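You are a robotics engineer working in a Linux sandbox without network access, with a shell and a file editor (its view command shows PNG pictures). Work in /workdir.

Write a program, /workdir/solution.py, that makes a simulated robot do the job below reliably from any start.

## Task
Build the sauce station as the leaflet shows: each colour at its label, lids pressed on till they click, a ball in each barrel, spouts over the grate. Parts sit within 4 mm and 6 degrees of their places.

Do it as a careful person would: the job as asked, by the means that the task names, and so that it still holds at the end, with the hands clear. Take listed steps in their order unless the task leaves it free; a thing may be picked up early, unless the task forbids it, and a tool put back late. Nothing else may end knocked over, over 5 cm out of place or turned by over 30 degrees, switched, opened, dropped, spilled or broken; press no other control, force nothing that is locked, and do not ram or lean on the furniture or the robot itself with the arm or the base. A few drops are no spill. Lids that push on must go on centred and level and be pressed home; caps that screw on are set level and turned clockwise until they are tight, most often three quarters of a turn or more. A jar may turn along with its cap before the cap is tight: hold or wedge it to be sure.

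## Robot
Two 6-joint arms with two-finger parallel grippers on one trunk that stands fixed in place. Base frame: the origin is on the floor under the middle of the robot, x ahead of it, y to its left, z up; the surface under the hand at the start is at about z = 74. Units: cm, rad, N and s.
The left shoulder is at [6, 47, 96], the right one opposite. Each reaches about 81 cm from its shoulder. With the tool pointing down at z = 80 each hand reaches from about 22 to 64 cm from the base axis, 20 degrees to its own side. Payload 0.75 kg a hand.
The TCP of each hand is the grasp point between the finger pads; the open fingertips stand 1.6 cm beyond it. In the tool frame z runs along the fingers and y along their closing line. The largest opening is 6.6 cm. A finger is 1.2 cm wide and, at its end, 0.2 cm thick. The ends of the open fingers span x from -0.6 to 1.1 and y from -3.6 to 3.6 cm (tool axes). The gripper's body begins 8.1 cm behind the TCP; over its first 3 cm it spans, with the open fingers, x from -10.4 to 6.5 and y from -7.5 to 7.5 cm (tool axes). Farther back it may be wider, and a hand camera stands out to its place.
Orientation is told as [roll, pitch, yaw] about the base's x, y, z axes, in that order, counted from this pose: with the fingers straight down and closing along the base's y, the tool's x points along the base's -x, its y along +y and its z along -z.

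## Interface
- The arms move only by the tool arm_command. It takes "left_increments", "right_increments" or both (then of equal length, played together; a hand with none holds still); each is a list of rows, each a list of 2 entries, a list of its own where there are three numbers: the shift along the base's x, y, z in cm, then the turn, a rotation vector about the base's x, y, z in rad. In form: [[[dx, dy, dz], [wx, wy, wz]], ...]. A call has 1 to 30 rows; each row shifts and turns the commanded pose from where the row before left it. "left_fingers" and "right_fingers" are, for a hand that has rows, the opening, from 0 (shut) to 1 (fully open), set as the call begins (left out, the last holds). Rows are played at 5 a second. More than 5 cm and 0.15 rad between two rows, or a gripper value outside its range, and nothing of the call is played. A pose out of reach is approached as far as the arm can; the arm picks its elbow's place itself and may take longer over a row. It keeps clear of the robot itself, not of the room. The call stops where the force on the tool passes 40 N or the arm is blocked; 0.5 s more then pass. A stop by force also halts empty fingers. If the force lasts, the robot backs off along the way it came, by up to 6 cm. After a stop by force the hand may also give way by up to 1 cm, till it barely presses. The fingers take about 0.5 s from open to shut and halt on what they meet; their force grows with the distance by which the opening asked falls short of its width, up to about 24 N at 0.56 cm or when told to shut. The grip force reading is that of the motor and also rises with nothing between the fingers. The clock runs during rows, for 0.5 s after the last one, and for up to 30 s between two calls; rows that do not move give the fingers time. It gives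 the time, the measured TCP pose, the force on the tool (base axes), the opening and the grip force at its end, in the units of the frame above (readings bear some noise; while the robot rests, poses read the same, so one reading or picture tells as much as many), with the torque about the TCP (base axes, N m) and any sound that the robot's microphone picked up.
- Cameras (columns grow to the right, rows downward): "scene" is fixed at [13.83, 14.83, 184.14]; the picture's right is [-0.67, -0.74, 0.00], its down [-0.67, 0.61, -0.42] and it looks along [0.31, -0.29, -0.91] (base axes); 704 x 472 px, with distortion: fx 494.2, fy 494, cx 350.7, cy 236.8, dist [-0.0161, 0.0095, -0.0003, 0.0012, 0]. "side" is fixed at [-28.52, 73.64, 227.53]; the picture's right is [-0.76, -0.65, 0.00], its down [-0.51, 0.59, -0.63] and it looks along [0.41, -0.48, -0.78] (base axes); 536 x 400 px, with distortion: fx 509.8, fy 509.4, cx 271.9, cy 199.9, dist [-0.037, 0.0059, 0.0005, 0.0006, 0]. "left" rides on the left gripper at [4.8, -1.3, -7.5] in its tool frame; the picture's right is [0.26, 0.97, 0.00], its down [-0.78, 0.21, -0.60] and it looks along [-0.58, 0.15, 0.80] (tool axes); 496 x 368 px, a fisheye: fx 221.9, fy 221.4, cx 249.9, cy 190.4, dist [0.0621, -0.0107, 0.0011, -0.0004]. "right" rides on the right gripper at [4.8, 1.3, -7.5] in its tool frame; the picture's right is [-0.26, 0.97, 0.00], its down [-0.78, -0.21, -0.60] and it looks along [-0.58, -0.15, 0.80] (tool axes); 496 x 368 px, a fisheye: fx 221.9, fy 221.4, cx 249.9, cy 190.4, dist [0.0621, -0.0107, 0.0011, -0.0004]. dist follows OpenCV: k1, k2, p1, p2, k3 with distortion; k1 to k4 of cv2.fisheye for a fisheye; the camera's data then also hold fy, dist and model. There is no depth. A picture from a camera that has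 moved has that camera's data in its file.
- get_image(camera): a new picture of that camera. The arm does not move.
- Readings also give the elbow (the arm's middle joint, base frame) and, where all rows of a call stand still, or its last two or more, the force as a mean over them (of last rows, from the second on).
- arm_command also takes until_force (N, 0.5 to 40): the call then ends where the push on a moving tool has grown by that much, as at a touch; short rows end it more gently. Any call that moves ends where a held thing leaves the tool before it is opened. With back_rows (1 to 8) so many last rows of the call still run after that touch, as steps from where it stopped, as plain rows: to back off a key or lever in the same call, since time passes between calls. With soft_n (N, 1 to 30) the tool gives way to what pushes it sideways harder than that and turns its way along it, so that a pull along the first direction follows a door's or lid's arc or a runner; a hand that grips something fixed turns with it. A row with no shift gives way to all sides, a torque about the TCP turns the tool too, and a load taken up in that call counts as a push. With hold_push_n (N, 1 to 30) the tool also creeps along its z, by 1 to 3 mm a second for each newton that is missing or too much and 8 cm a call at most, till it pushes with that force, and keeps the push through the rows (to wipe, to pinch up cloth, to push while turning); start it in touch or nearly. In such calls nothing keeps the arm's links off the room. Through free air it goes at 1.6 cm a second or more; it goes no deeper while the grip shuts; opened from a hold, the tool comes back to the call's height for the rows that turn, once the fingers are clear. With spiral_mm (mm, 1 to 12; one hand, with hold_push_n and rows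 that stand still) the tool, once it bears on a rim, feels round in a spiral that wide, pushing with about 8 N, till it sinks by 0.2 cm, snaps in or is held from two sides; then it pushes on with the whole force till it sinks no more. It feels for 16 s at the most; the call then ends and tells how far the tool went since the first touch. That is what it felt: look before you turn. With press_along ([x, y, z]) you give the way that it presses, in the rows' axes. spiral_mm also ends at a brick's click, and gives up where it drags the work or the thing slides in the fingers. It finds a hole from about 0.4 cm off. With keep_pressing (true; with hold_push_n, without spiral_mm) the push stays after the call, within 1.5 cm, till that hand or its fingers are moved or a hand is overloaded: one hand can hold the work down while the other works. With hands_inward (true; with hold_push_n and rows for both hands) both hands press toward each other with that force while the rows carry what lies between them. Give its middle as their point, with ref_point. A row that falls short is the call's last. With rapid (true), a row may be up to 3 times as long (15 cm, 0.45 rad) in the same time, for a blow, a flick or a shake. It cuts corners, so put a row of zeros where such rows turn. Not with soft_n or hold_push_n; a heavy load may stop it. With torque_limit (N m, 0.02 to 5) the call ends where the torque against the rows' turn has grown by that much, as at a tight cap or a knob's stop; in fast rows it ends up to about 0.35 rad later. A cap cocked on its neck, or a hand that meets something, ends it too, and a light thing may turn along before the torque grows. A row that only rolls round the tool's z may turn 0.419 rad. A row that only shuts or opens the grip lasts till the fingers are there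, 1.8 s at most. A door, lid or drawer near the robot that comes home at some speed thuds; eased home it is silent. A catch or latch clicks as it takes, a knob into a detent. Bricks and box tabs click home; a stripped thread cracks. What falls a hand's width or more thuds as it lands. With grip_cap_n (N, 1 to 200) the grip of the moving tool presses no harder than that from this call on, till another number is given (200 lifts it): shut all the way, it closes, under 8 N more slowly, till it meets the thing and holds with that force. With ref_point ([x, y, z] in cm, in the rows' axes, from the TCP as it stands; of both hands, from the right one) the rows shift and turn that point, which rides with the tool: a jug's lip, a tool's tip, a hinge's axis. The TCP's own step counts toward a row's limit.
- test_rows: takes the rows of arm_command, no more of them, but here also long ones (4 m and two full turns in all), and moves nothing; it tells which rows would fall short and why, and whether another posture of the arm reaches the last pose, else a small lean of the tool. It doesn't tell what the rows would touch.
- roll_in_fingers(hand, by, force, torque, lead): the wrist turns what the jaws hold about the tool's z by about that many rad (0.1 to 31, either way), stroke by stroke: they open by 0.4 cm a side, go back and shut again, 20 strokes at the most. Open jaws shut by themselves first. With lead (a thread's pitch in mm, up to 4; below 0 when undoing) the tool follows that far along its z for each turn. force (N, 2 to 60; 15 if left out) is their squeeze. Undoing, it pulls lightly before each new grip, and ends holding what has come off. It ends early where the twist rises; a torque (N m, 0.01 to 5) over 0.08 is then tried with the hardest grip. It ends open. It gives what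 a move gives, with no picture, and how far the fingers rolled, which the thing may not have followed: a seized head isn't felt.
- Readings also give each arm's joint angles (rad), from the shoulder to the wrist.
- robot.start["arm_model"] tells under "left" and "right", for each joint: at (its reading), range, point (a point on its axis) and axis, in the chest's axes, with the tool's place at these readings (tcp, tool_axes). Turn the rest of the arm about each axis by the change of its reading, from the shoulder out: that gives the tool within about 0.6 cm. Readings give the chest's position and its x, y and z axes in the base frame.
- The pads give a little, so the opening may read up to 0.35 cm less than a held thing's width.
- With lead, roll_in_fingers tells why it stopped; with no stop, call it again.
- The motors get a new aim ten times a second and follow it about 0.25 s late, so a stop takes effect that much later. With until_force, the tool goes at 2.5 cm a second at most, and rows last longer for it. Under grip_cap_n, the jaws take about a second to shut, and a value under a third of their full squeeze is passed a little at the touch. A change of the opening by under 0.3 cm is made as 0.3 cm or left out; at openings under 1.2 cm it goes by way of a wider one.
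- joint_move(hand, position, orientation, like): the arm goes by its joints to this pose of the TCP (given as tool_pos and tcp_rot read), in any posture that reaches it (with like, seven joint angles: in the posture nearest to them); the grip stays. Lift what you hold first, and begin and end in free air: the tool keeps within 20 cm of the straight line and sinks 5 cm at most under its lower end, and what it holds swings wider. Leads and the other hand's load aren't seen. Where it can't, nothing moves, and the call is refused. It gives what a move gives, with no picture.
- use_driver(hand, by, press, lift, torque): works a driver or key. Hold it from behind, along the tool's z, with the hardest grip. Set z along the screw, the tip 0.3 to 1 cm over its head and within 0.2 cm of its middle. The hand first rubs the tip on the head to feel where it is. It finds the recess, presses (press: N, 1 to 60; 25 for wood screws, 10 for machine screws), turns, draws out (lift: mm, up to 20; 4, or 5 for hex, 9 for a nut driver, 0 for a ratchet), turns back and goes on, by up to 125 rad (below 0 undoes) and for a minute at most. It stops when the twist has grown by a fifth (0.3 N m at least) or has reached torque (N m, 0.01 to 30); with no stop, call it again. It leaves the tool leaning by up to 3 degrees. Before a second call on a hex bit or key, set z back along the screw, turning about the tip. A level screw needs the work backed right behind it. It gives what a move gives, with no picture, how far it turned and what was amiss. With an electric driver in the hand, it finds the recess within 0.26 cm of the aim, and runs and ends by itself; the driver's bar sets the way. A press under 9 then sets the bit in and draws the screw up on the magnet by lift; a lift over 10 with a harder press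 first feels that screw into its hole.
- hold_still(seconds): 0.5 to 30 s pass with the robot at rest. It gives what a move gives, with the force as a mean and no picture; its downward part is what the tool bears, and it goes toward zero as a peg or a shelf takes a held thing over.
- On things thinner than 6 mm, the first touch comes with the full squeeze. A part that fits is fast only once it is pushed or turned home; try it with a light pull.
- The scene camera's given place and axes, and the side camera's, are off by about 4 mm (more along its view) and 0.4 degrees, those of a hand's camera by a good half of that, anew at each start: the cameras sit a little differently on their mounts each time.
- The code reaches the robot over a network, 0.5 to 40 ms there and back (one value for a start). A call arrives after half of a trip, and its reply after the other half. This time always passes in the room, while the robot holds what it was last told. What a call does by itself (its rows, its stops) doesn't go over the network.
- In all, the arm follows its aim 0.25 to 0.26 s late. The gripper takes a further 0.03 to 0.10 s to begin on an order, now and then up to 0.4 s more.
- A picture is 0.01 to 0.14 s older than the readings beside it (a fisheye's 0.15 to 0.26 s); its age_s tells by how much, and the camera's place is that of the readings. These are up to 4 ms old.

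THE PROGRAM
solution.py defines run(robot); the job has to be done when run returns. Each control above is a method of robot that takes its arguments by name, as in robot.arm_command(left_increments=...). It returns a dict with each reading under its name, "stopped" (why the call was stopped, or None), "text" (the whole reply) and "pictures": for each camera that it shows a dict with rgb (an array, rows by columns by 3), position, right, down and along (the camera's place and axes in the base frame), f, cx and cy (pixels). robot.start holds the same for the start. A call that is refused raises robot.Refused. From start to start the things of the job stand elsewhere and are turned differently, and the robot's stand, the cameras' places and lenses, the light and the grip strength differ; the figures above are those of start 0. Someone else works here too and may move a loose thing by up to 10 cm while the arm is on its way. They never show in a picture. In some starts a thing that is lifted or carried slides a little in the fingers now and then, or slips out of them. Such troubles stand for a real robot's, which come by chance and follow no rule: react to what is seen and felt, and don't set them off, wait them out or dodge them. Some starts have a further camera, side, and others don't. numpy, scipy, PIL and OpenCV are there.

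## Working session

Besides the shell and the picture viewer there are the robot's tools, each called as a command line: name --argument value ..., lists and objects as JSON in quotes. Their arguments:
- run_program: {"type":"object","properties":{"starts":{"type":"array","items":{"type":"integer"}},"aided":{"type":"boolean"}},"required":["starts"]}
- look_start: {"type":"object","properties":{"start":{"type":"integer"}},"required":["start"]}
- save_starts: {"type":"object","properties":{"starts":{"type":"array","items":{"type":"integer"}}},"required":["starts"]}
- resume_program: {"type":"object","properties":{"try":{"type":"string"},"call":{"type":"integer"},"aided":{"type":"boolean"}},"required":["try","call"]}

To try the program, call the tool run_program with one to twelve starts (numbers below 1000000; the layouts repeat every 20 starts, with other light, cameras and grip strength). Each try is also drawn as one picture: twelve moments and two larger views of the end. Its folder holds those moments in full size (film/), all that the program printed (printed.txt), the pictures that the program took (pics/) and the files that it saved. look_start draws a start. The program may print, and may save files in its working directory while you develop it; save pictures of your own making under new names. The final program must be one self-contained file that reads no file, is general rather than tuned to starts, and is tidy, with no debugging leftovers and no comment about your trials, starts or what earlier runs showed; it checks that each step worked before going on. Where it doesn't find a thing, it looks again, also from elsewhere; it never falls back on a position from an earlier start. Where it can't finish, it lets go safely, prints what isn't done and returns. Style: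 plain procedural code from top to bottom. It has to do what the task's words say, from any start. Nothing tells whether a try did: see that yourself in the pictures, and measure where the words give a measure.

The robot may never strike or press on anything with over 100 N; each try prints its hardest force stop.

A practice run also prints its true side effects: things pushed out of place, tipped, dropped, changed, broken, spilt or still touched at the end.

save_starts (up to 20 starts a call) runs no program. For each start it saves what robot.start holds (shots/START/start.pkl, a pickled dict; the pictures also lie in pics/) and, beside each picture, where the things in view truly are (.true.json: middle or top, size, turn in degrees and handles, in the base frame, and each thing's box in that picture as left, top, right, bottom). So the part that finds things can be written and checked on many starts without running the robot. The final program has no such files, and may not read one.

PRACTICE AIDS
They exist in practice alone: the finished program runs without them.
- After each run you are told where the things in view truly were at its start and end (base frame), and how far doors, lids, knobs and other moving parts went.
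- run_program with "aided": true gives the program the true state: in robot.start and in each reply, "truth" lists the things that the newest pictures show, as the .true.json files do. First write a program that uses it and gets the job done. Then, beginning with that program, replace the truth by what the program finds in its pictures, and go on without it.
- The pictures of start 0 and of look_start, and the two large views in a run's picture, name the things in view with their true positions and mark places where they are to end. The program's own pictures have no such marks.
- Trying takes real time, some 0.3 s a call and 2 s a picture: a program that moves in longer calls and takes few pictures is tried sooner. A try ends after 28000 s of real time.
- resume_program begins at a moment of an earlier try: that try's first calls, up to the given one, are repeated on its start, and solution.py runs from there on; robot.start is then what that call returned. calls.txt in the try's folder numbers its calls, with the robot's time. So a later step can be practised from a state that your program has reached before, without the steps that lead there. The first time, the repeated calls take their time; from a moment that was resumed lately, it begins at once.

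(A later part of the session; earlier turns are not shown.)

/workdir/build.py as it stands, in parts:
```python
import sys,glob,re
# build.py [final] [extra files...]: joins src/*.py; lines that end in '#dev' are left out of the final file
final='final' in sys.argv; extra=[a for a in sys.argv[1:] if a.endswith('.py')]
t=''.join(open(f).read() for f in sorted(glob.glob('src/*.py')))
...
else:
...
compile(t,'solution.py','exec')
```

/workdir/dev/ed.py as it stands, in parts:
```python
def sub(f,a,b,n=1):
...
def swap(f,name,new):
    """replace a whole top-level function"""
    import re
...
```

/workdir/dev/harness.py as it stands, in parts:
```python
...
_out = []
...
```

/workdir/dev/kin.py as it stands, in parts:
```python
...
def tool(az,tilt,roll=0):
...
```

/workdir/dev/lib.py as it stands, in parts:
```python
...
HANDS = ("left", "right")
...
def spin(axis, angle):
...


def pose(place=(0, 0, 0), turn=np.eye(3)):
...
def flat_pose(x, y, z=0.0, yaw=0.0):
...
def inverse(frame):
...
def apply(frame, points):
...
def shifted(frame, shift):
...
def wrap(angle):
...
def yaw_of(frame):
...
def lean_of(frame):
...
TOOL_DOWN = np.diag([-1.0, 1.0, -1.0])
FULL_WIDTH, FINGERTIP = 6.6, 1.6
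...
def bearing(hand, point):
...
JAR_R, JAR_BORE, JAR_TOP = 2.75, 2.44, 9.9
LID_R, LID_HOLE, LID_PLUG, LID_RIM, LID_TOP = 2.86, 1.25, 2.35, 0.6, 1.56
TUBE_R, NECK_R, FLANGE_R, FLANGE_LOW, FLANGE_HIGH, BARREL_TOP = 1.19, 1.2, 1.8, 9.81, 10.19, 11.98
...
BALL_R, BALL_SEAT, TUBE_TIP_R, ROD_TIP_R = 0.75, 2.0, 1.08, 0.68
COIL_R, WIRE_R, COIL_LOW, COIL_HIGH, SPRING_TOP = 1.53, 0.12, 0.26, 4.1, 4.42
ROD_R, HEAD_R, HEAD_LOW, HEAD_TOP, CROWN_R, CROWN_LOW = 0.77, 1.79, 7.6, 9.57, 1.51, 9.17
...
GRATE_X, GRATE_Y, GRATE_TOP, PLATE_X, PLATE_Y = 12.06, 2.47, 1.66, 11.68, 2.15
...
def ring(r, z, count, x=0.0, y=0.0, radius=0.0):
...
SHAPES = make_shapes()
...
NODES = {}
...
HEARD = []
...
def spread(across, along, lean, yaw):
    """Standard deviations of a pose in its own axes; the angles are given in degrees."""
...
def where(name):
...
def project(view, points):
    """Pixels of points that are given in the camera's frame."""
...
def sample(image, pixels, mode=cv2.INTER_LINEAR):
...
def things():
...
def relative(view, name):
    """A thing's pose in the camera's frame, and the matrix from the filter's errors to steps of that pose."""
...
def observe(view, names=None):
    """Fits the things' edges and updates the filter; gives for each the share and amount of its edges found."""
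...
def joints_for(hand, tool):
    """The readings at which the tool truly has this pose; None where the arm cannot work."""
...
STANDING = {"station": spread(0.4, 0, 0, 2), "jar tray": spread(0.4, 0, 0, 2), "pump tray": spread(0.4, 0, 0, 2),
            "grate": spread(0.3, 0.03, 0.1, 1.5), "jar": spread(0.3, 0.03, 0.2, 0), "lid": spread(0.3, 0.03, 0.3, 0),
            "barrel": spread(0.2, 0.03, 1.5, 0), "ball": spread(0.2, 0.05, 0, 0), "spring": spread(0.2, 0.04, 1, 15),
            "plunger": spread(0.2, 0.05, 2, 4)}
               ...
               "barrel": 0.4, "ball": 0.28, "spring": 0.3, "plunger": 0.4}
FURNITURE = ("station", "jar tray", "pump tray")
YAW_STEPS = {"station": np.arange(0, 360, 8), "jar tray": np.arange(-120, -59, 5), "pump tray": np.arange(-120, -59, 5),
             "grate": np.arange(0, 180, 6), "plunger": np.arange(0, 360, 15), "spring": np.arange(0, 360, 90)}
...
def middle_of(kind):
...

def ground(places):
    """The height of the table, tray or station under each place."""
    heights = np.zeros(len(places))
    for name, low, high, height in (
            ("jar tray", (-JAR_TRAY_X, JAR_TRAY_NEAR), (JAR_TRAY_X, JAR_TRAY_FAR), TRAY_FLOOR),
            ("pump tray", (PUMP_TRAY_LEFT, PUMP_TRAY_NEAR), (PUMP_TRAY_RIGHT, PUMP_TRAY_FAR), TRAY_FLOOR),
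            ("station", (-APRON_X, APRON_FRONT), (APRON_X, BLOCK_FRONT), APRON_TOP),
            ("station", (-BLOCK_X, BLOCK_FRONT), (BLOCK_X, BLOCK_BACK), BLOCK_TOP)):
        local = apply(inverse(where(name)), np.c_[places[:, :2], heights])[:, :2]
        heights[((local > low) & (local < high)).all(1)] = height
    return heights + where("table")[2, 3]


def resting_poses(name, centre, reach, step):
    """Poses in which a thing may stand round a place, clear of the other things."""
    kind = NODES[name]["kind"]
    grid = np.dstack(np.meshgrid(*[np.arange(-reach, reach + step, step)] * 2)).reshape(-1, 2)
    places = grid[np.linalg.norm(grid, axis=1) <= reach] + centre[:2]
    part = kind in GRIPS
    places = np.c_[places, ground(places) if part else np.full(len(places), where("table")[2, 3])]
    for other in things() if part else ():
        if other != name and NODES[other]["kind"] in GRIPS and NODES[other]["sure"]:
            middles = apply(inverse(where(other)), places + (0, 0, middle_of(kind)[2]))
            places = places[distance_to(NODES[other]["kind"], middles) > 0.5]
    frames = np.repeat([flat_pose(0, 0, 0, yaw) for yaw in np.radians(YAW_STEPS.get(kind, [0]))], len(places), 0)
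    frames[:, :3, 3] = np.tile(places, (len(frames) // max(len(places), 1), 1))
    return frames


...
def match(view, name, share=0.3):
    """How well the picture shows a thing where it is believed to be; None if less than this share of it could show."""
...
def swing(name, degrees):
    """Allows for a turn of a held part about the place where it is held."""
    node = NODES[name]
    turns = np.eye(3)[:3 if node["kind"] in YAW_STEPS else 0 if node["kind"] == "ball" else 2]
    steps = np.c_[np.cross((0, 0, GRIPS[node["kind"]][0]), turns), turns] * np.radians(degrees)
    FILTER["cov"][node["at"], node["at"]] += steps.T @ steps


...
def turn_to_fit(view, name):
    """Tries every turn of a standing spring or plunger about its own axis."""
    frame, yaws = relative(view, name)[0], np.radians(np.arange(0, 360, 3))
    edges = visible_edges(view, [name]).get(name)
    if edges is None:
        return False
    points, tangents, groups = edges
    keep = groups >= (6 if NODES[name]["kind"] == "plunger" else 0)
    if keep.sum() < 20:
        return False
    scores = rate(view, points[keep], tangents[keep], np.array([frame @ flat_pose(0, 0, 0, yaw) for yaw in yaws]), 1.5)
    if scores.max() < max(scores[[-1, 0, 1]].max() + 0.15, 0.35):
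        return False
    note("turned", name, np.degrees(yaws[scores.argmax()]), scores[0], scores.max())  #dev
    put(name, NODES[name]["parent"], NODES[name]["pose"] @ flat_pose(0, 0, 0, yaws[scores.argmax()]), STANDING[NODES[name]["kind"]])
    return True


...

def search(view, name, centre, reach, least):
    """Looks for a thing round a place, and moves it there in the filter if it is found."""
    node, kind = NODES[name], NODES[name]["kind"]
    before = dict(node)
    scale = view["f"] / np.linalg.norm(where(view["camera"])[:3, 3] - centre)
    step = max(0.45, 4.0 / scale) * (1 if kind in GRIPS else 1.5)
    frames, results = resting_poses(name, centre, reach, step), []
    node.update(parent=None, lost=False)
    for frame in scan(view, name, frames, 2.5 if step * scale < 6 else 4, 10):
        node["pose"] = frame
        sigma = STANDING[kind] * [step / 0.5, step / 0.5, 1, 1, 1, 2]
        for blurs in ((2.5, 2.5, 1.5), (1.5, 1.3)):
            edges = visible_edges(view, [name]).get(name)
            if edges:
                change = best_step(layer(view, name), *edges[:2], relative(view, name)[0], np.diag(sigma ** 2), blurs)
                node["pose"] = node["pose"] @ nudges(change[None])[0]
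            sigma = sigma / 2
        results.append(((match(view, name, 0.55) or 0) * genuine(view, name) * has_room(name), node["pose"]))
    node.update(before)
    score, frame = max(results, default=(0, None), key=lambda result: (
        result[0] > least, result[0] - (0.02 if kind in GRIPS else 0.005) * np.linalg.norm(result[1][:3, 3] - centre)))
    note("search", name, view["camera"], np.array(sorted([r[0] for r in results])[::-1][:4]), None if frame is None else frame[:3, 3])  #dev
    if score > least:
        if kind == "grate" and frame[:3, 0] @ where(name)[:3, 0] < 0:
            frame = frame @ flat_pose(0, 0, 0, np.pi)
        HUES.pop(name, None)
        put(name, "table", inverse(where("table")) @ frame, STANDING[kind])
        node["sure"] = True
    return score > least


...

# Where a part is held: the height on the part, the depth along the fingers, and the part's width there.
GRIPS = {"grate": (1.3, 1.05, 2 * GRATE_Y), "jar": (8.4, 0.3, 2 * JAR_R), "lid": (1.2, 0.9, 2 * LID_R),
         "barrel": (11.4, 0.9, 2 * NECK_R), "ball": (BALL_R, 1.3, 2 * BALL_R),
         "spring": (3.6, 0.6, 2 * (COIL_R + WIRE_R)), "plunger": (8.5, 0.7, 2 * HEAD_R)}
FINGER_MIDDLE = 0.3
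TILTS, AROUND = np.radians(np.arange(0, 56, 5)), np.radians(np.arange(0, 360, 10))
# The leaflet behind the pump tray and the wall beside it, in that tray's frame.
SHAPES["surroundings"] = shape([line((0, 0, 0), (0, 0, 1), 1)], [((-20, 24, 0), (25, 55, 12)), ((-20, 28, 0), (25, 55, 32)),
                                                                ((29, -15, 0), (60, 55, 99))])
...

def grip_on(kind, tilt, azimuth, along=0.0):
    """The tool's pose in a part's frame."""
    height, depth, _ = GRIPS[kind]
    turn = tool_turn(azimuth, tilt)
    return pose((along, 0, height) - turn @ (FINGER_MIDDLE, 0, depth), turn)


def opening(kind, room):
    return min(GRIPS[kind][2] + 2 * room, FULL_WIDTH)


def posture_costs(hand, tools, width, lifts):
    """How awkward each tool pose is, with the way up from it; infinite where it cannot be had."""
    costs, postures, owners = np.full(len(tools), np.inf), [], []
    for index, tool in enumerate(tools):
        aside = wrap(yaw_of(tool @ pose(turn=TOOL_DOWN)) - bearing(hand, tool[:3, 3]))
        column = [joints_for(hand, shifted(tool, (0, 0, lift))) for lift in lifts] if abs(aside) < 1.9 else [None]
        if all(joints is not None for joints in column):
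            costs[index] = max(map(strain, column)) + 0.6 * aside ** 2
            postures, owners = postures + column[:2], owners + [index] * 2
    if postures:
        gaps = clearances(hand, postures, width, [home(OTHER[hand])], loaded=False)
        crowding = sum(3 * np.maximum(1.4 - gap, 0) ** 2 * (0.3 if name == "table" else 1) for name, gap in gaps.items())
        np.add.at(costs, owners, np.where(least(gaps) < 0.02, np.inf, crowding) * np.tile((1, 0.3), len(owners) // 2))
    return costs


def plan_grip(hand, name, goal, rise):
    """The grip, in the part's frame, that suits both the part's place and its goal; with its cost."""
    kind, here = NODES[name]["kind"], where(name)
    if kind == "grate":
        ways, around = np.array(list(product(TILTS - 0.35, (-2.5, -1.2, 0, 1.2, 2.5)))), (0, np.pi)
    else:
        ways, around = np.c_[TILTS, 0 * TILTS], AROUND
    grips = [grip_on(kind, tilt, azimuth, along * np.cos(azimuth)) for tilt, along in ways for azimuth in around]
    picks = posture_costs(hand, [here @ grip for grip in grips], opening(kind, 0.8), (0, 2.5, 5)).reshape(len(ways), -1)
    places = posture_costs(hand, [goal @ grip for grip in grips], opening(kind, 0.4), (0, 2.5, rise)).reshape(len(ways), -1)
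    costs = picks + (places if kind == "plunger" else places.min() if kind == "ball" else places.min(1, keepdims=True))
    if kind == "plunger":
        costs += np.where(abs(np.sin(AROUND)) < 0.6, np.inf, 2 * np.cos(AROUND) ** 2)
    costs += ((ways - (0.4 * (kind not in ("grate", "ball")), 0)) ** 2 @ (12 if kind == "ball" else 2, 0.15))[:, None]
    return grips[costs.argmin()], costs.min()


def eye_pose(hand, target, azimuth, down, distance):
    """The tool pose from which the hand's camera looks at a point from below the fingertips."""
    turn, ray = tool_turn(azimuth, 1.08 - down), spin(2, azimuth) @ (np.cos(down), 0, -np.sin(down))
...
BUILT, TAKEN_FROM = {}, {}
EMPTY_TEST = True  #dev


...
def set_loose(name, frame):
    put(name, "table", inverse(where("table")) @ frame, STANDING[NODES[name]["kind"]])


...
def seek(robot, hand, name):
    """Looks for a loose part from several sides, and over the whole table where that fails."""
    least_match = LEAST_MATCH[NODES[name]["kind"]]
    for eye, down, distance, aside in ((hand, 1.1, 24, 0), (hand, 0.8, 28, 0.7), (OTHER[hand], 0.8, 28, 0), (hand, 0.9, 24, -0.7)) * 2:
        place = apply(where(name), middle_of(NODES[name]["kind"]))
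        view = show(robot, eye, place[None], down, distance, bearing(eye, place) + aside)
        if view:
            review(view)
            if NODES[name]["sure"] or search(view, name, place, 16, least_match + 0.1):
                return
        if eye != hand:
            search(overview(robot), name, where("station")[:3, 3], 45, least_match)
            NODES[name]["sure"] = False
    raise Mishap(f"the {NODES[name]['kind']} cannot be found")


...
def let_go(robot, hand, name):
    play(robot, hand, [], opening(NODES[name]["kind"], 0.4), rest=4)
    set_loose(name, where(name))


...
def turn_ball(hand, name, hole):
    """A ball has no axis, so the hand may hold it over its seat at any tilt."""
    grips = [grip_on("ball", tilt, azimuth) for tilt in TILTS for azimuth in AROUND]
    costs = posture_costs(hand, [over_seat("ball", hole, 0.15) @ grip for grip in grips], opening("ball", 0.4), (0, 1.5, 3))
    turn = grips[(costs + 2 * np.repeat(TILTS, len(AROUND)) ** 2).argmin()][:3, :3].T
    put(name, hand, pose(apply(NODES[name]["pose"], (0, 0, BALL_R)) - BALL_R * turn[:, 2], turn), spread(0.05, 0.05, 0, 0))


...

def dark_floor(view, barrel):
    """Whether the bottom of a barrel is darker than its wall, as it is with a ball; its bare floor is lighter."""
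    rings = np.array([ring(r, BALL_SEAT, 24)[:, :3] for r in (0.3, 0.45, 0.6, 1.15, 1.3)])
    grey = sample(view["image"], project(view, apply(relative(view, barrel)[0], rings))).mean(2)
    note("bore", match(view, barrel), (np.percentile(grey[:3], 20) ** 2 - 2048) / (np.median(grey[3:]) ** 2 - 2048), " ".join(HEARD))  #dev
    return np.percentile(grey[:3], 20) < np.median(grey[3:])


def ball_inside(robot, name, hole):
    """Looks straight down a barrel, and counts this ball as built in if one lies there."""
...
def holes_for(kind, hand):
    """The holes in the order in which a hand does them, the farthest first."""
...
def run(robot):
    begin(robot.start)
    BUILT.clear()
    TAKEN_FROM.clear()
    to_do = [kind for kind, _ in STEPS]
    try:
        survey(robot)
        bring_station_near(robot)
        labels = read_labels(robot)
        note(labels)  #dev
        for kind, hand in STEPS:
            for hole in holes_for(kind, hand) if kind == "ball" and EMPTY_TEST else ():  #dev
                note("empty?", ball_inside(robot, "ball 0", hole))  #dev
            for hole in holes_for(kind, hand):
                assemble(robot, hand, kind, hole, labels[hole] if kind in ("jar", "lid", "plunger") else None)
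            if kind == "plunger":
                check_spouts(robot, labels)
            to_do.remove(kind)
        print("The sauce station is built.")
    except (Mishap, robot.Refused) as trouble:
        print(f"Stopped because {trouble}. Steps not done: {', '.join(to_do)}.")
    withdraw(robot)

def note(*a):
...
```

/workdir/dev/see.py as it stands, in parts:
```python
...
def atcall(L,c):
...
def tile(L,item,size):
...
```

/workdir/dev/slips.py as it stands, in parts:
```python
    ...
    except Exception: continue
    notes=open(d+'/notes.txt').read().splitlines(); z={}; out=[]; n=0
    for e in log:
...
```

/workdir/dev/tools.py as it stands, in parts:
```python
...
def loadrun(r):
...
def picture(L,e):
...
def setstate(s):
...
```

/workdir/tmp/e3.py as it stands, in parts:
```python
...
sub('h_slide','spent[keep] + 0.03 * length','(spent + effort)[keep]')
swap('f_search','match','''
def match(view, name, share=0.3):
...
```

```bash
cd /workdir && cat dev/slips.py | head -30; grep -H -E "slipped|leaves|left the" runs/*/notes.txt | sed -E 's/runs\///; s/\/notes.txt//' | cut -c1-200 | head -20; grep -H "MISHAP.*stopped in" runs/01[0-8]*/notes.txt | grep -v "N\b.*force\|blocked" | sed -E 's/runs\///; s/\/notes.txt//' | cut -c1-190 | tail -12
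```

```text
from tools import *
for d in sorted(glob.glob('/workdir/runs/0*')):
    if os.path.basename(d)[:3]<sys.argv[1] or not os.path.exists(d+'/log.pkl'): continue
    try: log=pickle.load(open(d+'/log.pkl','rb'))['log']
    except Exception: continue
    notes=open(d+'/notes.txt').read().splitlines(); z={}; out=[]; n=0
    for e in log:
        if e['name']!='arm_command': continue
        h='left' if 'left_increments' in e['args'] else 'right'; r=e['reply']
        if e['args'].get(h+'_fingers')==0 and r[h+'_gripper_width']>1: z[h]=(np.array(r[h+'_tool_pos']),r['time'],r[h+'_gripper_width']); n+=1
        if r['stopped'] and 'left the tool' in r['stopped']: out.append(f"{e['call']} w{z[h][2]} d{np.array(r[h+'_tool_pos'])-z[h][0]} t{r['time']-z[h][1]:.1f} {r['stopped'][11:17]} {r.get('heard')}")
    print(os.path.basename(d),'grips',n,out)
009_start38:[30] STOPPED stopped in row 4 (right hand): the held thing left the tool; the commanded pose is now the measured one
009_start38:[362] STOPPED stopped in row 7 (right hand): the held thing left the tool; the commanded pose is now the measured one
009_start58:[206] STOPPED stopped in row 13 (left hand): the held thing left the tool; the commanded pose is now the measured one
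009_start58:[548] STOPPED stopped in row 6 (right hand): the held thing left the tool; the commanded pose is now the measured one
010_start60:[158] STOPPED stopped in row 7 (left hand): the held thing left the tool; the commanded pose is now the measured one
010_start60:[159] MISHAP jar 1 stopped in row 7 (left hand): the held thing left the tool; the commanded pose is now the measured one
011_start81:[497] STOPPED stopped in row 7 (left hand): the held thing left the tool; the commanded pose is now the measured one
011_start81:[499] MISHAP ball 2 stopped in row 7 (left hand): the held thing left the tool; the commanded pose is now the measured one
011_start81:[553] STOPPED stopped in row 4 (left hand): the held thing left the tool; the commanded pose is now the measured one
011_start81:[555] MISHAP ball 2 stopped in row 4 (left hand): the held thing left the tool; the commanded pose is now the measured one
011_start83:[818] STOPPED stopped in row 8 (right hand): the held thing left the tool; the commanded pose is now the measured one
011_start83:[820] MISHAP plunger 0 stopped in row 8 (right hand): the held thing left the tool; the commanded pose is now the measured one
011_start89:[360] STOPPED stopped in row 9 (left hand): the held thing left the tool; the commanded pose is now the measured one
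011_start89:[362] MISHAP jar 2 stopped in row 9 (left hand): the held thing left the tool; the commanded pose is now the measured one
011_start89:[377] STOPPED stopped in row 7 (left hand): the held thing left the tool; the commanded pose is now the measured one
011_start89:[379] MISHAP jar 2 stopped in row 7 (left hand): the held thing left the tool; the commanded pose is now the measured one
015_start134:[376] STOPPED stopped in row 6 (right hand): the held thing left the tool; the commanded pose is now the measured one
015_start134:[378] MISHAP barrel 0 stopped in row 6 (right hand): the held thing left the tool; the commanded pose is now the measured one
010_start67:[505] MISHAP lid 0 stopped in row 6 (left hand): the force on the tool passed its limit at 40 N (the readings are from after the stop); the commanded pose is now the measured one
010_start67:[518] MISHAP lid 0 stopped in row 2 (left hand): the force on the tool passed its limit at 43 N (the readings are from after the stop); the commanded pose is now the measured one
010_start67:[532] MISHAP lid 0 stopped in row 3 (left hand): the force on the tool passed its limit at 40 N (the readings are from after the stop); the commanded pose is now the measured one
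010_start67:[544] MISHAP lid 0 stopped in row 4 (left hand): the force on the tool passed its limit at 40 N (the readings are from after the stop); the commanded pose is now the measured one
010_start67:[555] MISHAP lid 0 stopped in row 6 (left hand): the force on the tool passed its limit at 40 N (the readings are from after the stop); the commanded pose is now the measured one
010_start74:[51] MISHAP stopped in row 5 (left hand): the force on the tool passed its limit at 40 N (the readings are from after the stop); the commanded pose is now the measured one
011_start81:[499] MISHAP ball 2 stopped in row 7 (left hand): the held thing left the tool; the commanded pose is now the measured one
011_start81:[555] MISHAP ball 2 stopped in row 4 (left hand): the held thing left the tool; the commanded pose is now the measured one
011_start83:[820] MISHAP plunger 0 stopped in row 8 (right hand): the held thing left the tool; the commanded pose is now the measured one
011_start89:[362] MISHAP jar 2 stopped in row 9 (left hand): the held thing left the tool; the commanded pose is now the measured one
011_start89:[379] MISHAP jar 2 stopped in row 7 (left hand): the held thing left the tool; the commanded pose is now the measured one
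015_start134:[378] MISHAP barrel 0 stopped in row 6 (right hand): the held thing left the tool; the commanded pose is now the measured one
```

```bash
cd /workdir && cat src/d_vision.py
```

```text
# ---------------------------------------------------------------- seeing

def project(view, points):
    """Pixels of points that are given in the camera's frame."""
    x, y, z, k = points[..., 0], points[..., 1], points[..., 2], view["dist"]
    if view["model"] == "fisheye":
        r = np.sqrt(x * x + y * y) + 1e-9
        angle = np.arctan2(r, z)
        square = angle * angle
        scale = angle * (1 + square * (k[0] + square * (k[1] + square * (k[2] + square * k[3])))) / r
        u, v = x * scale, y * scale
    else:
        x, y = x / z, y / z
        square = x * x + y * y
        scale = 1 + square * (k[0] + square * (k[1] + square * k[4]))
        u = x * scale + 2 * k[2] * x * y + k[3] * (square + 2 * x * x)
        v = y * scale + 2 * k[3] * x * y + k[2] * (square + 2 * y * y)
    return np.stack([view["f"] * u + view["cx"], view["fy"] * v + view["cy"]], -1)


def sample(image, pixels, mode=cv2.INTER_LINEAR):
    return cv2.remap(image, np.asarray(pixels, np.float32), None, mode)


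def with_edges(view, image):
    """The view with this smoothed picture, its noise and a map of its edges' directions."""
    grid = np.dstack(np.meshgrid(np.arange(image.shape[1]), np.arange(image.shape[0]))).astype(np.float32)
    gx, gy = cv2.Sobel(image, -1, 1, 0, scale=0.125), cv2.Sobel(image, -1, 0, 1, scale=0.125)
    doubled = np.dstack([(gx * gx - gy * gy).sum(2), (2 * gx * gy).sum(2)])
    strength = np.sqrt(np.hypot(doubled[..., 0], doubled[..., 1])) + 1e-6
    angle = np.arctan2(doubled[..., 1], doubled[..., 0]) / 2
    across = np.dstack([np.cos(angle), np.sin(angle)])
    crest = (strength >= sample(strength, grid + across)) & (strength > sample(strength, grid - across))
    view = dict(view, image=image, maps={}, noise=max(0.7, float(np.percentile(strength[view["usable"] > 0], 40))))
    view["edges"] = doubled * (crest * view["usable"] * trust(view, strength) / strength ** 2)[..., None].astype(np.float32)
    return view


def prepare(picture, camera):
    rgb = picture["rgb"].astype(np.float32) + 8
    usable = np.zeros(rgb.shape[:2], np.uint8)
    usable[4:-4, 4:-4] = 1
    if picture["model"] == "fisheye":
        rows, columns = np.indices(usable.shape)
        usable[np.hypot(columns - picture["cx"], rows - picture["cy"]) > 1.1 * picture["f"]] = 0
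    view = dict(picture, camera=camera + " camera", dist=[float(k) for k in picture["dist"]], usable=usable)
    return with_edges(view, cv2.GaussianBlur(16 * np.sqrt(rgb), (0, 0), 0.7))


def layer(view, name):
    """The picture in which to look for a thing: a loose ball stands out best by its hue alone."""
    if NODES[name]["kind"] != "ball" or NODES[name]["parent"] in HANDS:
        return view
    if "hues" not in view:
        logs = np.log(cv2.GaussianBlur(view["rgb"].astype(np.float32) + 8, (0, 0), 1.0))
        view["hues"] = with_edges(view, 400 * (logs - logs.mean(2, keepdims=True)))
    return view["hues"]


def trust(view, strength):
    excess = np.maximum(strength - 2 * view["noise"], 0)
    return excess / (excess + 3)


def outline(kind, eye):
    """Points and tangents of a shape's edges as seen from a point, all in the shape's frame."""
    edges = SHAPES[kind]["edges"]
    points, tangents, radius = edges[:, :3], edges[:, 3:6], edges[:, 6:]
    if kind == "ball":
        middle = points.mean(0)
        facing = Rotation.align_vectors([eye - middle], [(0, 0, 1)])[0].as_matrix()
        return middle + (points - middle) @ facing.T, tangents @ facing.T
    axis, sight = unit(tangents), eye - points
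    sight = sight - axis * (sight * axis).sum(1, keepdims=True)
    lead = np.minimum(radius / (np.linalg.norm(sight, axis=1, keepdims=True) + 1e-9), 0.99)
    return points + radius * (lead * unit(sight) + np.sqrt(1 - lead ** 2) * np.cross(axis, unit(sight))), tangents


def behind(kind, points, eye, margin):
    """Which points a shape's solids hide from the eye, all in the shape's frame."""
    ray = eye - points
    ray[abs(ray) < 1e-9] = 1e-9
    hidden = np.zeros(len(points), bool)
    for low, high in SHAPES[kind]["boxes"]:
        a, b = (low - margin - points) / ray, (high + margin - points) / ray
        hidden |= np.minimum(np.maximum(a, b).min(1), 1) > np.maximum(np.minimum(a, b).max(1), 0)
    for x, y, r, low, high in SHAPES[kind]["cylinders"]:
        a, b, off = (low - margin - points[:, 2]) / ray[:, 2], (high + margin - points[:, 2]) / ray[:, 2], points[:, :2] - (x, y)
        square, cross = (ray[:, :2] ** 2).sum(1), (off * ray[:, :2]).sum(1)
        root = np.sqrt(np.maximum(cross ** 2 - square * ((off ** 2).sum(1) - (r + margin) ** 2), 0))
        hidden |= (np.minimum(np.minimum(np.maximum(a, b), (root - cross) / square), 1)
                   > np.maximum(np.maximum(np.minimum(a, b), -(root + cross) / square), 0))
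    for x, y, r, z in SHAPES[kind]["mouths"]:
        exits = points[:, :2] + ray[:, :2] * ((z - points[:, 2]) / ray[:, 2])[:, None]
        hidden &= (np.hypot(*(points[:, :2] - (x, y)).T) > r) | (np.hypot(*(exits - (x, y)).T) > r) | (eye[2] < z)
    return hidden


def robot_balls(hand, joints=None, width=None):
    """One arm and its gripper as balls in the base frame."""
    joints = (ARMS[hand]["joints"] if joints is None else joints) + NODES[hand + " joints"]["pose"]
    balls = hand_balls(hand, ARMS[hand]["width"] if width is None else width)
    return np.r_[np.c_[apply(forward(hand, joints)[0] @ NODES[hand]["pose"], balls[:, :3]), balls[:, 3]], arm_balls(hand, joints)]


def things():
    return [name for name, node in NODES.items() if node["kind"] and name not in HANDS and not node["lost"]]


def unblocked(eye, points, owners, balls):
    """Which points of the base frame neither these balls nor the other things hide from an eye."""
    reach = np.linalg.norm(points - eye, axis=1, keepdims=True)
    along = (points - eye) / reach @ (balls[:, :3] - eye).T
    hit = (((balls[:, :3] - eye) ** 2).sum(1) - along ** 2 < (balls[:, 3] + 0.12) ** 2) & (along < reach) & (along > 0)
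    seen = ~hit.any(1) | np.isin(owners, HANDS)
    for name in things():
        test = np.nonzero(seen & (owners != name))[0]
        into = inverse(where(name))
        seen[test] = ~behind(NODES[name]["kind"], apply(into, points[test]), apply(into, eye), -0.02)
    return seen


def in_sight(view, points, owners):
    """Which points of the base frame show in the picture."""
    camera = where(view["camera"])
    local = apply(inverse(camera), points)
    seen = local[:, 2] > 0.3 * np.linalg.norm(local, axis=1)
    if seen.any():
        seen[seen] = sample(view["usable"], project(view, local[seen])[None], cv2.INTER_NEAREST)[0] > 0
    balls = np.vstack([robot_balls(hand) for hand in HANDS])
    balls = balls[apply(inverse(camera), balls[:, :3])[:, 2] > balls[:, 3]]
    seen[seen] = unblocked(camera[:3, 3], points[seen], owners[seen], balls)
    return seen


def own_outline(name, eye):
    """A thing's edges that it does not hide itself, from an eye in its frame: points, tangents, groups."""
    kind = NODES[name]["kind"]
    points, tangents = outline(kind, eye)
    keep = np.ones(len(points), bool) if kind in ("ball", "spring") else ~behind(kind, points, eye, -0.03)
    return points[keep], tangents[keep], SHAPES[kind]["group"][keep]


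def visible_edges(view, names):
    """For each thing that shows, its visible edges in its own frame."""
    eye, frames = where(view["camera"])[:3, 3], {name: where(name) for name in names}
    found = {name: own_outline(name, apply(inverse(frames[name]), eye)) for name in names}
    owners = np.repeat(names, [len(found[name][0]) for name in names])
    seen = in_sight(view, np.vstack([apply(frames[name], found[name][0]) for name in names]), owners)
    return {name: [part[seen[owners == name]] for part in found[name]] for name in names if seen[owners == name].sum() >= 6}


def rate(view, points, tangents, frames, blur):
    """For many poses in the camera's frame: how much of these edges the picture shows, from -1 to 1."""
    if blur not in view["maps"]:
        view["maps"][blur] = np.clip(cv2.GaussianBlur(view["edges"], (0, 0), blur) * blur * 2.5, -1, 1)
    points, tangents, scores = points.astype(np.float32), tangents.astype(np.float32), []
    for part in np.array_split(frames.astype(np.float32), 1 + len(frames) * len(points) // 40000):
        turns = part[:, :3, :3].transpose(0, 2, 1)
        places = points @ turns + part[:, None, :3, 3]
        pixels = project(view, places)
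        run = project(view, places + tangents @ turns) - pixels
        du, dv, edges = run[..., 0], run[..., 1], sample(view["maps"][blur], pixels)
        length = np.sqrt(du * du + dv * dv) + 1e-6
        weight = np.minimum(length, 4)
        match = (edges[..., 0] * (dv * dv - du * du) - edges[..., 1] * 2 * du * dv) / length ** 2
        scores.append((weight * np.maximum(match, -0.2)).sum(1) / weight.sum(1))
    return np.concatenate(scores)


def best_step(view, points, tangents, frame, cov, blurs):
    """The step of a pose, drawn with this covariance, that best lays the edges on the picture's."""
    keep = RANDOM.permutation(len(points))[:260]
    values, vectors = np.linalg.eigh(cov)
    root = vectors * np.sqrt(np.maximum(values, 0))
    draws = RANDOM.normal(size=(900, 6)) * 1.2
    draws[0] = 0
    for blur in blurs:
        scores = rate(view, points[keep], tangents[keep], frame @ nudges(draws @ root.T), blur) - 0.003 * (draws ** 2).sum(1)
        best = draws[np.argsort(-scores)[:30]]
        picks = RANDOM.integers(30, size=(2, 420))
        draws = np.r_[best, best[np.minimum(*picks)] + 0.6 * RANDOM.normal(size=(420, 30)) @ (best - best.mean(0)) / np.sqrt(30)]
    return root @ best[:4].mean(0)


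def relative(view, name):
    """A thing's pose in the camera's frame, and the matrix from the filter's errors to steps of that pose."""
    (camera, camera_twist), (frame, twist) = locate(view["camera"]), locate(name)
    twist, back = twist - camera_twist, frame[:3, :3].T
    return inverse(camera) @ frame, np.r_[back @ (twist[:3] + np.cross(twist[3:].T, frame[:3, 3]).T), back @ twist[3:]]


def edge_rows(view, frame, points, tangents):
    """Pixels, normals and weights of edge points, and how a step of the pose moves them across the edge."""
    places = apply(frame, points)
    pixels = project(view, places)
    slopes = np.stack([(project(view, places + 1e-3 * axis) - pixels) * 1e3 for axis in frame[:3, :3].T], -1)
    run = np.einsum("nij,nj->ni", slopes, tangents)
    normals = unit(run[:, ::-1] * (1, -1))
    across = np.einsum("ni,nij->nj", normals, slopes)
    return pixels, normals, np.minimum(np.linalg.norm(run, axis=1) / 4, 1), np.c_[across, np.cross(points, across)]


def edge_offsets(view, pixels, normals, sigma):
    """How far along its normal the likeliest edge lies from each pixel, and the trust in that edge."""
    offsets = np.arange(-2.5 * sigma - 1.5, 2.5 * sigma + 1.6, 0.5)
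    spots = pixels[:, None] + offsets[:, None] * normals[:, None]
    left, middle, right = (sample(view["image"], spots + side * (normals[:, None, ::-1] * (1, -1))) for side in (-1.3, 0, 1.3))
    profile = (left + middle + right) / 3
    slope = np.linalg.norm(profile[:, 2:] - profile[:, :-2], axis=2)
    askew = np.linalg.norm(left - right, axis=2)[:, 2:-2] / 2.6
    before, peak, after = slope[:, :-2], slope[:, 1:-1], slope[:, 2:]
    worth = (peak >= before) * (peak > after) * trust(view, 1.3 * peak) * (askew < 0.6 * peak + 0.5)
    pick = (np.arange(len(pixels)), (worth * np.exp(-0.5 * (offsets[2:-2] / (1.5 * sigma)) ** 2)).argmax(1))
    fine = 0.25 * (before - after)[pick] / np.minimum((before - 2 * peak + after)[pick], -1e-6)
    return offsets[2:-2][pick[1]] + np.clip(fine, -0.25, 0.25), worth[pick]


def evidence(view, frame, edges, sigma):
    """What a thing's edges tell of its pose: information matrix and vector, share found, amount in view."""
    points, tangents, groups = edges
    pixels, normals, weights, rows = edge_rows(view, frame, points, tangents)
    offsets, worth = edge_offsets(view, pixels, normals, sigma)
    found = (weights * (worth > 0.1) * (abs(offsets) < 1.1)).sum() / weights.sum()
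    sure = weights * worth / (1 + (offsets / (1.5 * sigma)) ** 2) ** 2 / (0.5 ** 2 + sigma ** 2)
    both = np.c_[rows, offsets]
    gram = both.T @ (sure[:, None] * both)
    for group in np.unique(groups):
        member = groups == group
        common, bias = sure[member] @ both[member], 0.2 ** 2 + (0.02 * np.linalg.norm(rows[member, :3], axis=1).mean()) ** 2
        gram -= np.outer(common, common) / (sure[member].sum() + 1 / bias)
    return gram[:6, :6], gram[:6, 6], found, weights.sum()


def pixel_doubt(view, frame, edges, cov):
    rows = edge_rows(view, frame, *edges[:2])[3]
    return np.sqrt(((rows @ cov) * rows).sum(1).mean())


def blurs_for(doubt):
    return (6, 4, 4, 2.5, 2.5, 1.5, 1.5) if doubt > 8 else (2.5, 2.5, 1.5, 1.5) if doubt > 3.5 else (1.5, 1.5, 1)


def observe(view, names=None):
    """Fits the things' edges and updates the filter; gives for each the share and amount of its edges found."""
    names, own = list(names or things()), NODES[view["camera"]]["parent"]
    if own and ARMS[own]["width"] > FULL_WIDTH - 0.06 and not carried(own):
        names.append(own)
    cov, total = FILTER["cov"], np.zeros(len(FILTER["cov"]))
    seen = visible_edges(view, names)
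    standing = [name for name in seen if not any(rides_on(name, hand) for hand in HANDS)]

    # Coarse search: first for the camera against all that stands, then for each thing that is still in doubt.
    rough = cov
    leader = sorted(standing, key=lambda name: -len(seen[name][0]))[:1]
    for name, together in [(name, standing) for name in leader] + [(name, [n for n in seen if rides_on(n, name)]) for name in seen]:
        frame, link = relative(view, name)
        local_cov = link @ rough @ link.T
        doubt = pixel_doubt(view, frame, seen[name], local_cov)
        if doubt > 1.5:
            moves = [inverse(frame) @ relative(view, member)[0] for member in together]
            points = np.vstack([apply(move, seen[member][0]) for move, member in zip(moves, together)])
            tangents = np.vstack([seen[member][1] @ move[:3, :3].T for move, member in zip(moves, together)])
            step = best_step(layer(view, name), points, tangents, frame, local_cov, blurs_for(doubt))
            rows = edge_rows(view, frame, points, tangents)[3]
            firm = rows.T @ rows / len(rows) * 8
            gain = rough @ link.T @ np.linalg.solve(np.eye(6) + firm @ local_cov, firm)
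            if together is not standing and rate(layer(view, name), points, tangents, frame @ nudges(step[None]), 1.5)[0] < 0.2:
                continue
            rough, total = rough - gain @ link @ rough, total + gain @ step
            correct(gain @ step)
            if doubt > 4:
                seen.update(visible_edges(view, names))

    # Fine fit of all together; a thing whose edges are mostly missing has no say.
    report = {}
    for sigma in (2.0, 1.3, 0.9, 0.7, 0.7):
        if sigma == 0.9:
            seen = visible_edges(view, names)
        info, pull = np.zeros_like(cov), np.zeros(len(cov))
        for name, edges in seen.items():
            frame, link = relative(view, name)
            matrix, vector, found, amount = evidence(layer(view, name), frame, edges, sigma)
            report[name] = (found, amount)
            if sigma > 1 or found > 0.35:
                info, pull = info + link.T @ matrix @ link, pull + link.T @ vector
        after = np.linalg.solve(np.eye(len(cov)) + cov @ info, cov)
        step = after @ (pull + info @ total) - total
        correct(step)
        total = total + step
    FILTER["cov"] = (after + after.T) / 2
    return report


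def carried(hand):
    return [name for name in things() if rides_on(name, hand)]
```

```bash
cd /workdir && cat dev/tools.py | head -40; cat dev/ed.py; grep -n "GRIPS\|opening(" src/h_slide.py; cp -r src tmp/src_before_lying
```

```text
import sys,pickle,json,glob,copy,time,os
sys.path.insert(0,'/workdir/dev')
import numpy as np, cv2
import lib
from lib import *
np.set_printoptions(precision=2,suppress=True,linewidth=220)
def rundir(r):
    return r if os.path.isdir(str(r)) else sorted(glob.glob(f'/workdir/runs/*_start{r}'))[-1]
def loadrun(r):
    d=rundir(r); L=pickle.load(open(d+'/log.pkl','rb')); L['dir']=d
    st=dict(L['start']); st['pictures']={}
    for c in('left','right','scene') if os.path.exists(d+'/pics/000_left.json') else ():
        p=json.load(open(f'{d}/pics/000_{c}.json')); p['rgb']=cv2.imread(f'{d}/pics/000_{c}.png')[...,::-1].copy(); st['pictures'][c]=p
    fs=sorted((f for f in glob.glob(d+'/pics/*.png') if '/000_' not in f),key=lambda f:int(os.path.basename(f).split('_')[0])); gs=[e for e in L['log'] if e['name']=='get_image']
    for e,f in zip(gs[::-1],fs[::-1]): e['file']=f
    L['start']=st; return L
def picture(L,e):
    c=e['args']['camera']; p=dict(e['reply']['pictures'][c]); p['rgb']=cv2.imread(e['file'])[...,::-1].copy(); return prepare(p,c)
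def getstate(): return copy.deepcopy(dict(NODES=NODES,ARMS=ARMS,FILTER=FILTER))
def setstate(s):
    s=copy.deepcopy(s)
    for k,d in(('NODES',NODES),('ARMS',ARMS),('FILTER',FILTER)): d.clear(); d.update(s[k])
    for k in('BUILT','TAKEN_FROM','HUES'): getattr(lib,k).clear(); getattr(lib,k).update(s.get(k,{}))
    FILTER['cov']=FILTER['cov'].astype(float)
def draw(view,names=None,s=2,crop=None,text=''):
    im=cv2.resize((255*(view['rgb'][...,::-1]/255.)**.7).astype(np.uint8),None,fx=s,fy=s,interpolation=cv2.INTER_CUBIC)
    own=NODES[view['camera']]['parent']; names=list(names or things())+([own] if own and ARMS[own]['width']>6.54 and not carried(own) else [])
    for n,e in visible_edges(view,names).items():
        px,nr,w,_=edge_rows(view,relative(view,n)[0],*e[:2]); off,wo=edge_offsets(view,px,nr,.7)
        for u,o,k in zip(px,off,wo): cv2.circle(im,tuple(np.round(((u+.5)*s-.5)*16).astype(int)),13,(0,255,0) if k>.1 and abs(o)<1.1 else (255,0,255),-1,cv2.LINE_AA,4)
    if crop is not None:
        c=(project(view,apply(inverse(where(view['camera'])),crop[0]))*s).astype(int); h=crop[1]; im=cv2.copyMakeBorder(im,2000,2000,2000,2000,0)[2000+c[1]-h:2000+c[1]+h,2000+c[0]-h:2000+c[0]+h]
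    im=(im[::-1,::-1] if own else im).copy(); cv2.putText(im,text,(4,16),0,.55,(0,255,255),1); return im
def sheet(ims,cols,out='/workdir/tmp/a.png'):
    ims=[cv2.resize(i,ims[0].shape[1::-1]) for i in ims]
    while len(ims)%cols: ims.append(ims[0]*0)
    cv2.imwrite(out,np.vstack([np.hstack(ims[i:i+cols]) for i in range(0,len(ims),cols)]))
def from_truth(T,sg=0.03):
    g=lambda n:sorted([t for t in T if n in t['name']],key=lambda t:-t['centre'][1])
    t=g('station')[0]; put('station','table',flat_pose(*t['centre'][:2],0,np.radians(t['yaw'])),spread(sg,0,0,.3),'station')
def sub(f,a,b,n=1):
    f='/workdir/src/'+f+'.py' if '/' not in f else f
    t=open(f).read(); assert a in t,(f,a); assert n==0 or t.count(a)==n,(f,a,t.count(a)); open(f,'w').write(t.replace(a,b))
def swap(f,name,new):
    """replace a whole top-level function"""
    import re
    f='/workdir/src/'+f+'.py'; t=open(f).read(); a=t.index('def '+name+'('); m=re.search(r'\n\n\n(?=\S)',t[a:]); b=a+m.start()+1 if m else len(t)
    open(f,'w').write(t[:a]+new.strip('\n')+'\n'+t[b:] if new else t[:a]+t[b+2:])
```

```bash
cd /workdir && ./py dev/slips.py 009 | grep -v "\[\]" | cut -c1-220
cat > tmp/e1.py <<'EOF'
import sys; sys.path.insert(0,'dev')
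from ed import *
# --- ball test
swap('i_job','dark_floor','''
def dark_disc(view, barrel):
    """Whether a dark disc of a ball's size shows at the bottom of a barrel, whose bare floor is light."""
    shifts = np.array([[(x, y, 0)] for x, y in product(np.linspace(-0.3, 0.3, 7), repeat=2)])
    rims = [project(view, apply(relative(view, barrel)[0], shifts + ring(r, BALL_SEAT, 24)[:, :3])) for r in (0.6, 1.0)]
    inside, outside = (sample(view["rgb"].astype(np.float32), rim).mean(2) + 1 for rim in rims)
    note("bore", match(view, barrel), np.percentile(outside / inside, 20, axis=1).max(), " ".join(HEARD))  #dev
    return np.percentile(outside / inside, 20, axis=1).max() > 1.095
''')
sub('i_job','dark_floor(view, barrel)','dark_disc(view, barrel)')
sub('i_job','EMPTY_TEST = True  #dev\n','')
sub('i_job','''            for hole in holes_for(kind, hand) if kind == "ball" and EMPTY_TEST else ():  #dev
                note("empty?", ball_inside(robot, "ball 0", hole))  #dev
''','')
# --- grips by name
sub('g_plan','''# Where a part is held: the height on the part, the depth along the fingers, and the part's width there.
GRIPS = {"grate": (1.3, 1.05, 2 * GRATE_Y), "jar": (8.4, 0.3, 2 * JAR_R), "lid": (1.2, 0.9, 2 * LID_R),
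         "barrel": (11.4, 0.9, 2 * NECK_R), "ball": (BALL_R, 1.3, 2 * BALL_R),
         "spring": (3.6, 0.6, 2 * (COIL_R + WIRE_R)), "plunger": (8.5, 0.7, 2 * HEAD_R)}
FINGER_MIDDLE = 0.3
TILTS, AROUND = np.radians(np.arange(0, 56, 5)), np.radians(np.arange(0, 360, 10))
''','''# Where a part is held: the height on the part, the depth along the fingers, and the part's width there.
GRIPS = {"grate": (1.3, 1.05, 2 * GRATE_Y), "jar": (8.4, 0.3, 2 * JAR_R), "lid": (1.2, 0.9, 2 * LID_R),
         "barrel": (11.4, 0.9, 2 * NECK_R), "ball": (BALL_R, 1.3, 2 * BALL_R),
         "spring": (3.6, 0.6, 2 * (COIL_R + WIRE_R)), "plunger": (8.5, 0.7, 2 * HEAD_R)}
ROD_GRIP, FINGER_MIDDLE = (5.8, 0.9, 2 * ROD_R), 0.3
TILTS, AROUND = np.radians(np.arange(0, 56, 5)), np.radians(np.arange(0, 360, 10))
SIDE_TILTS = np.radians(np.r_[-110:-39:10, 40:111:10])
''')
sub('g_plan','''def grip_on(kind, tilt, azimuth, along=0.0):
    """The tool's pose in a part's frame."""
    height, depth, _ = GRIPS[kind]
''','''def by_rod(name):
    """Whether this is a plunger that is to be taken, or is held, by its rod: when it lies, its spout bars the head."""
    node = NODES[name]
    return node["kind"] == "plunger" and (inverse(node["pose"])[2, 3] < HEAD_LOW if node["parent"] in HANDS else lies(where(name)))


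def grip_of(name):
    return ROD_GRIP if by_rod(name) else GRIPS[NODES[name]["kind"]]


def grip_on(name, tilt, azimuth, along=0.0):
    """The tool's pose in a part's frame."""
    height, depth, _ = grip_of(name)
''')
sub('g_plan','''def opening(kind, room):
    return min(GRIPS[kind][2] + 2 * room, FULL_WIDTH)''','''def opening(name, room):
    return min(grip_of(name)[2] + 2 * room, FULL_WIDTH)''')
sub('g_plan','''        aside = wrap(yaw_of(tool @ pose(turn=TOOL_DOWN)) - bearing(hand, tool[:3, 3]))
        column = [joints_for(hand, shifted(tool, (0, 0, lift))) for lift in lifts] if abs(aside) < 1.9 else [None]
        if all(joints is not None for joints in column):
            costs[index] = max(map(strain, column)) + 0.6 * aside ** 2
''','''        aside = wrap(np.arctan2(-tool[0, 1], tool[1, 1]) - bearing(hand, tool[:3, 3]))
        column = [joints_for(hand, shifted(tool, (0, 0, lift))) for lift in lifts] if abs(aside) < widest else [None]
        if all(joints is not None for joints in column):
            costs[index] = max(map(strain, column)) + 0.6 * min(abs(aside), 1.9) ** 2
''')
sub('g_plan','def posture_costs(hand, tools, width, lifts):','def posture_costs(hand, tools, width, lifts, widest=1.9):')
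swap('g_plan','plan_grip','''
def plan_grip(hand, name, goal, rise):
    """The grip, in the part's frame, that suits both the part's place and its goal; with its cost."""
    kind, here = NODES[name]["kind"], where(name)
    tilts, widest = (SIDE_TILTS[abs(SIDE_TILTS) > 1.1 * by_rod(name)], np.inf) if lies(here) else (TILTS, 1.9)
    if kind == "grate":
        ways, around = np.array(list(product(TILTS - 0.35, (-2.5, -1.2, 0, 1.2, 2.5)))), (0, np.pi)
    else:
        ways, around = np.c_[tilts, 0 * tilts], AROUND
    grips = [grip_on(name, tilt, azimuth, along * np.cos(azimuth)) for tilt, along in ways for azimuth in around]
    picks = posture_costs(hand, [here @ grip for grip in grips], opening(name, 0.8), (0, 2.5, 5), widest).reshape(len(ways), -1)
    places = posture_costs(hand, [goal @ grip for grip in grips], opening(name, 0.4), (0, 2.5, rise), widest).reshape(len(ways), -1)
    if kind == "plunger" and not lies(here):
        costs = picks + places + np.where(abs(np.sin(AROUND)) < 0.6, np.inf, 2 * np.cos(AROUND) ** 2)
    else:
        costs = picks + (places.min() if kind == "ball" else places.min(1, keepdims=True))
    costs += ((abs(ways) - (0.4 * (kind not in ("grate", "ball")), 0)) ** 2 @ (12 if kind == "ball" else 2, 0.15))[:, None]
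    return grips[costs.argmin()], costs.min()
''')
sub('i_job','opening(kind, ','opening(name, ',0)
sub('i_job','opening(NODES[name]["kind"], 0.4)','opening(name, 0.4)')
sub('i_job','GRIPS[kind][','grip_of(name)[',0)
sub('i_job','grip_on("ball", tilt, azimuth)','grip_on(name, tilt, azimuth)')
sub('i_job','opening("ball", 0.4)','opening(name, 0.4)')
sub('f_search','GRIPS[node["kind"]][0]','grip_of(name)[0]')
# --- lying poses
sub('f_search','''FURNITURE = (''','''# How a part lies when it has fallen over: the slope of its axis, and its turns about that axis.
LYING = {"jar": (0, [0]), "barrel": (0.063, [0]), "spring": (0, [0, np.pi]), "plunger": (0.14, [0.165, np.pi - 0.165])}
FURNITURE = (''')
sub('f_search','''def ground(places):''','''def lies(frame):
    return lean_of(frame) > 0.8


def resting_spread(kind, frame):
    """How well the pose of a thing that has just been found is known."""
    return spread(0.3, 0.3, 3, 15 * (kind == "spring") + 4 * (kind == "plunger")) if lies(frame) else STANDING[kind]


def lying_poses(kind):
    """The poses of a part on its side, with its middle over the origin."""
    slope, rolls = LYING.get(kind, (0, []))
    edges, poses = SHAPES[kind]["edges"], []
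    for azimuth, roll in product(np.radians(np.arange(0, 360, 10)), rolls):
        turn = spin(2, azimuth) @ spin(1, np.pi / 2 - slope) @ spin(2, roll)
        poses.append(pose((*-turn[:2] @ middle_of(kind), (edges[:, 6] - edges[:, :3] @ turn[2]).max()), turn))
    return poses


def ground(places):''')
sub('f_search','''def resting_poses(name, centre, reach, step):
    """Poses in which a thing may stand round a place, clear of the other things."""''','''def resting_poses(name, centre, reach, step, fallen):
    """Poses in which a thing may stand round a place, or lie if it has fallen, clear of the other things."""''')
sub('f_search','''    frames = np.repeat([flat_pose(0, 0, 0, yaw) for yaw in np.radians(YAW_STEPS.get(kind, [0]))], len(places), 0)
    frames[:, :3, 3] = np.tile(places, (len(frames) // max(len(places), 1), 1))
''','''    poses = [flat_pose(0, 0, 0, yaw) for yaw in np.radians(YAW_STEPS.get(kind, [0]))] + (lying_poses(kind) if fallen else [])
    frames = np.repeat(poses, len(places), 0)
    frames[:, :3, 3] += np.tile(places, (len(poses), 1))
''')
sub('f_search','def search(view, name, centre, reach, least):','def search(view, name, centre, reach, least, fallen=False):')
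sub('f_search','resting_poses(name, centre, reach, step), []','resting_poses(name, centre, reach, step, fallen), []')
sub('f_search','2.5 if step * scale < 6 else 4, 10):','2.5 if step * scale < 6 else 4, 24 if fallen else 10):')
sub('f_search','sigma = STANDING[kind] * [step','sigma = resting_spread(kind, frame) * [step')
sub('f_search','inverse(where("table")) @ frame, STANDING[kind])','inverse(where("table")) @ frame, resting_spread(kind, frame))')
sub('f_search','''yaws[scores.argmax()]), STANDING[NODES[name]["kind"]])''','''yaws[scores.argmax()]),
        resting_spread(NODES[name]["kind"], where(name)))''')
sub('i_job','inverse(where("table")) @ frame, STANDING[NODES[name]["kind"]])','inverse(where("table")) @ frame, resting_spread(NODES[name]["kind"], frame))')
sub('i_job','search(view, name, place, 16, least_match + 0.1)','search(view, name, place, 16, least_match + 0.1, fallen=True)')
sub('i_job','where("station")[:3, 3], 45, least_match)','where("station")[:3, 3], 45, least_match, fallen=True)')
EOF
./py tmp/e1.py && python build.py && cat > tmp/t26.py <<'EOF'
from see import *
L=loadrun('170')
for c in (717,719,723,725,727):
    e=atcall(L,c); setstate(e['state']); v=picture(L,e); observe(v); t=time.time()
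    NODES['plunger 2']['sure']=False
    ok=search(v,'plunger 2',np.array([50,-37,78.]) if c!=723 else where('station')[:3,3],16 if c!=723 else 45,0.5 if c!=723 else .4,True)
    f=where('plunger 2'); print(c,ok,f[:3,3],f[:3,2],np.degrees(lean_of(f)),round(time.time()-t,1),lib._out[-1] if hasattr(lib,'_out') else '', match(v,'plunger 2'))
EOF
./py tmp/t26.py
```

```text
009_start38 grips 17 ['30 w4.93 d[-0.17  0.04  7.16] t3.8 row 4  None', '362 w2.26 d[ 0.05 -0.13  4.37] t2.3 row 7  None']
009_start58 grips 16 ['206 w5.59 d[  4.18 -15.13   5.82] t25.1 row 13 None', '548 w3.23 d[ 0.04 -0.2   4.54] t2.1 row 6  None']
010_start60 grips 6 ['158 w5.26 d[ 0.25  0.05 14.13] t14.0 row 7  None']
011_start81 grips 14 ['497 w1.63 d[-0.12 -0.07  5.3 ] t2.3 row 7  None', '553 w1.65 d[-0.01 -0.03  2.52] t1.7 row 4  None']
011_start83 grips 20 ['818 w3.43 d[ 0.06 -0.14  5.96] t2.4 row 8  None']
011_start89 grips 13 ['360 w5.33 d[-0.06  0.02  5.87] t2.8 row 9  None', '377 w5.29 d[ 0.28  0.04 13.81] t9.2 row 7  None']
015_start134 grips 20 ['376 w2.31 d[ 0.08 -0.22  4.95] t2.1 row 6  None']
717 True [ 55.67 -40.46  75.01] [-0.95  0.27  0.13] 82.29704572869699 5.4  0.6065966486930847
719 False [ 52.71 -36.19  74.3 ] [-0.04  0.01  1.  ] 2.632317057957666 5.5  0.04878591001033783
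723 True [36.57 -0.03 81.58] [-0.66  0.75 -0.04] 92.39107925296987 6.8  0.5402234196662903
725 True [ 55.69 -40.59  74.88] [-0.95  0.29  0.15] 81.62895166499777 6.2  0.6986343264579773
727 True [ 55.7  -40.48  74.98] [-0.95  0.27  0.14] 81.88850362199834 5.5  0.5971781611442566
```

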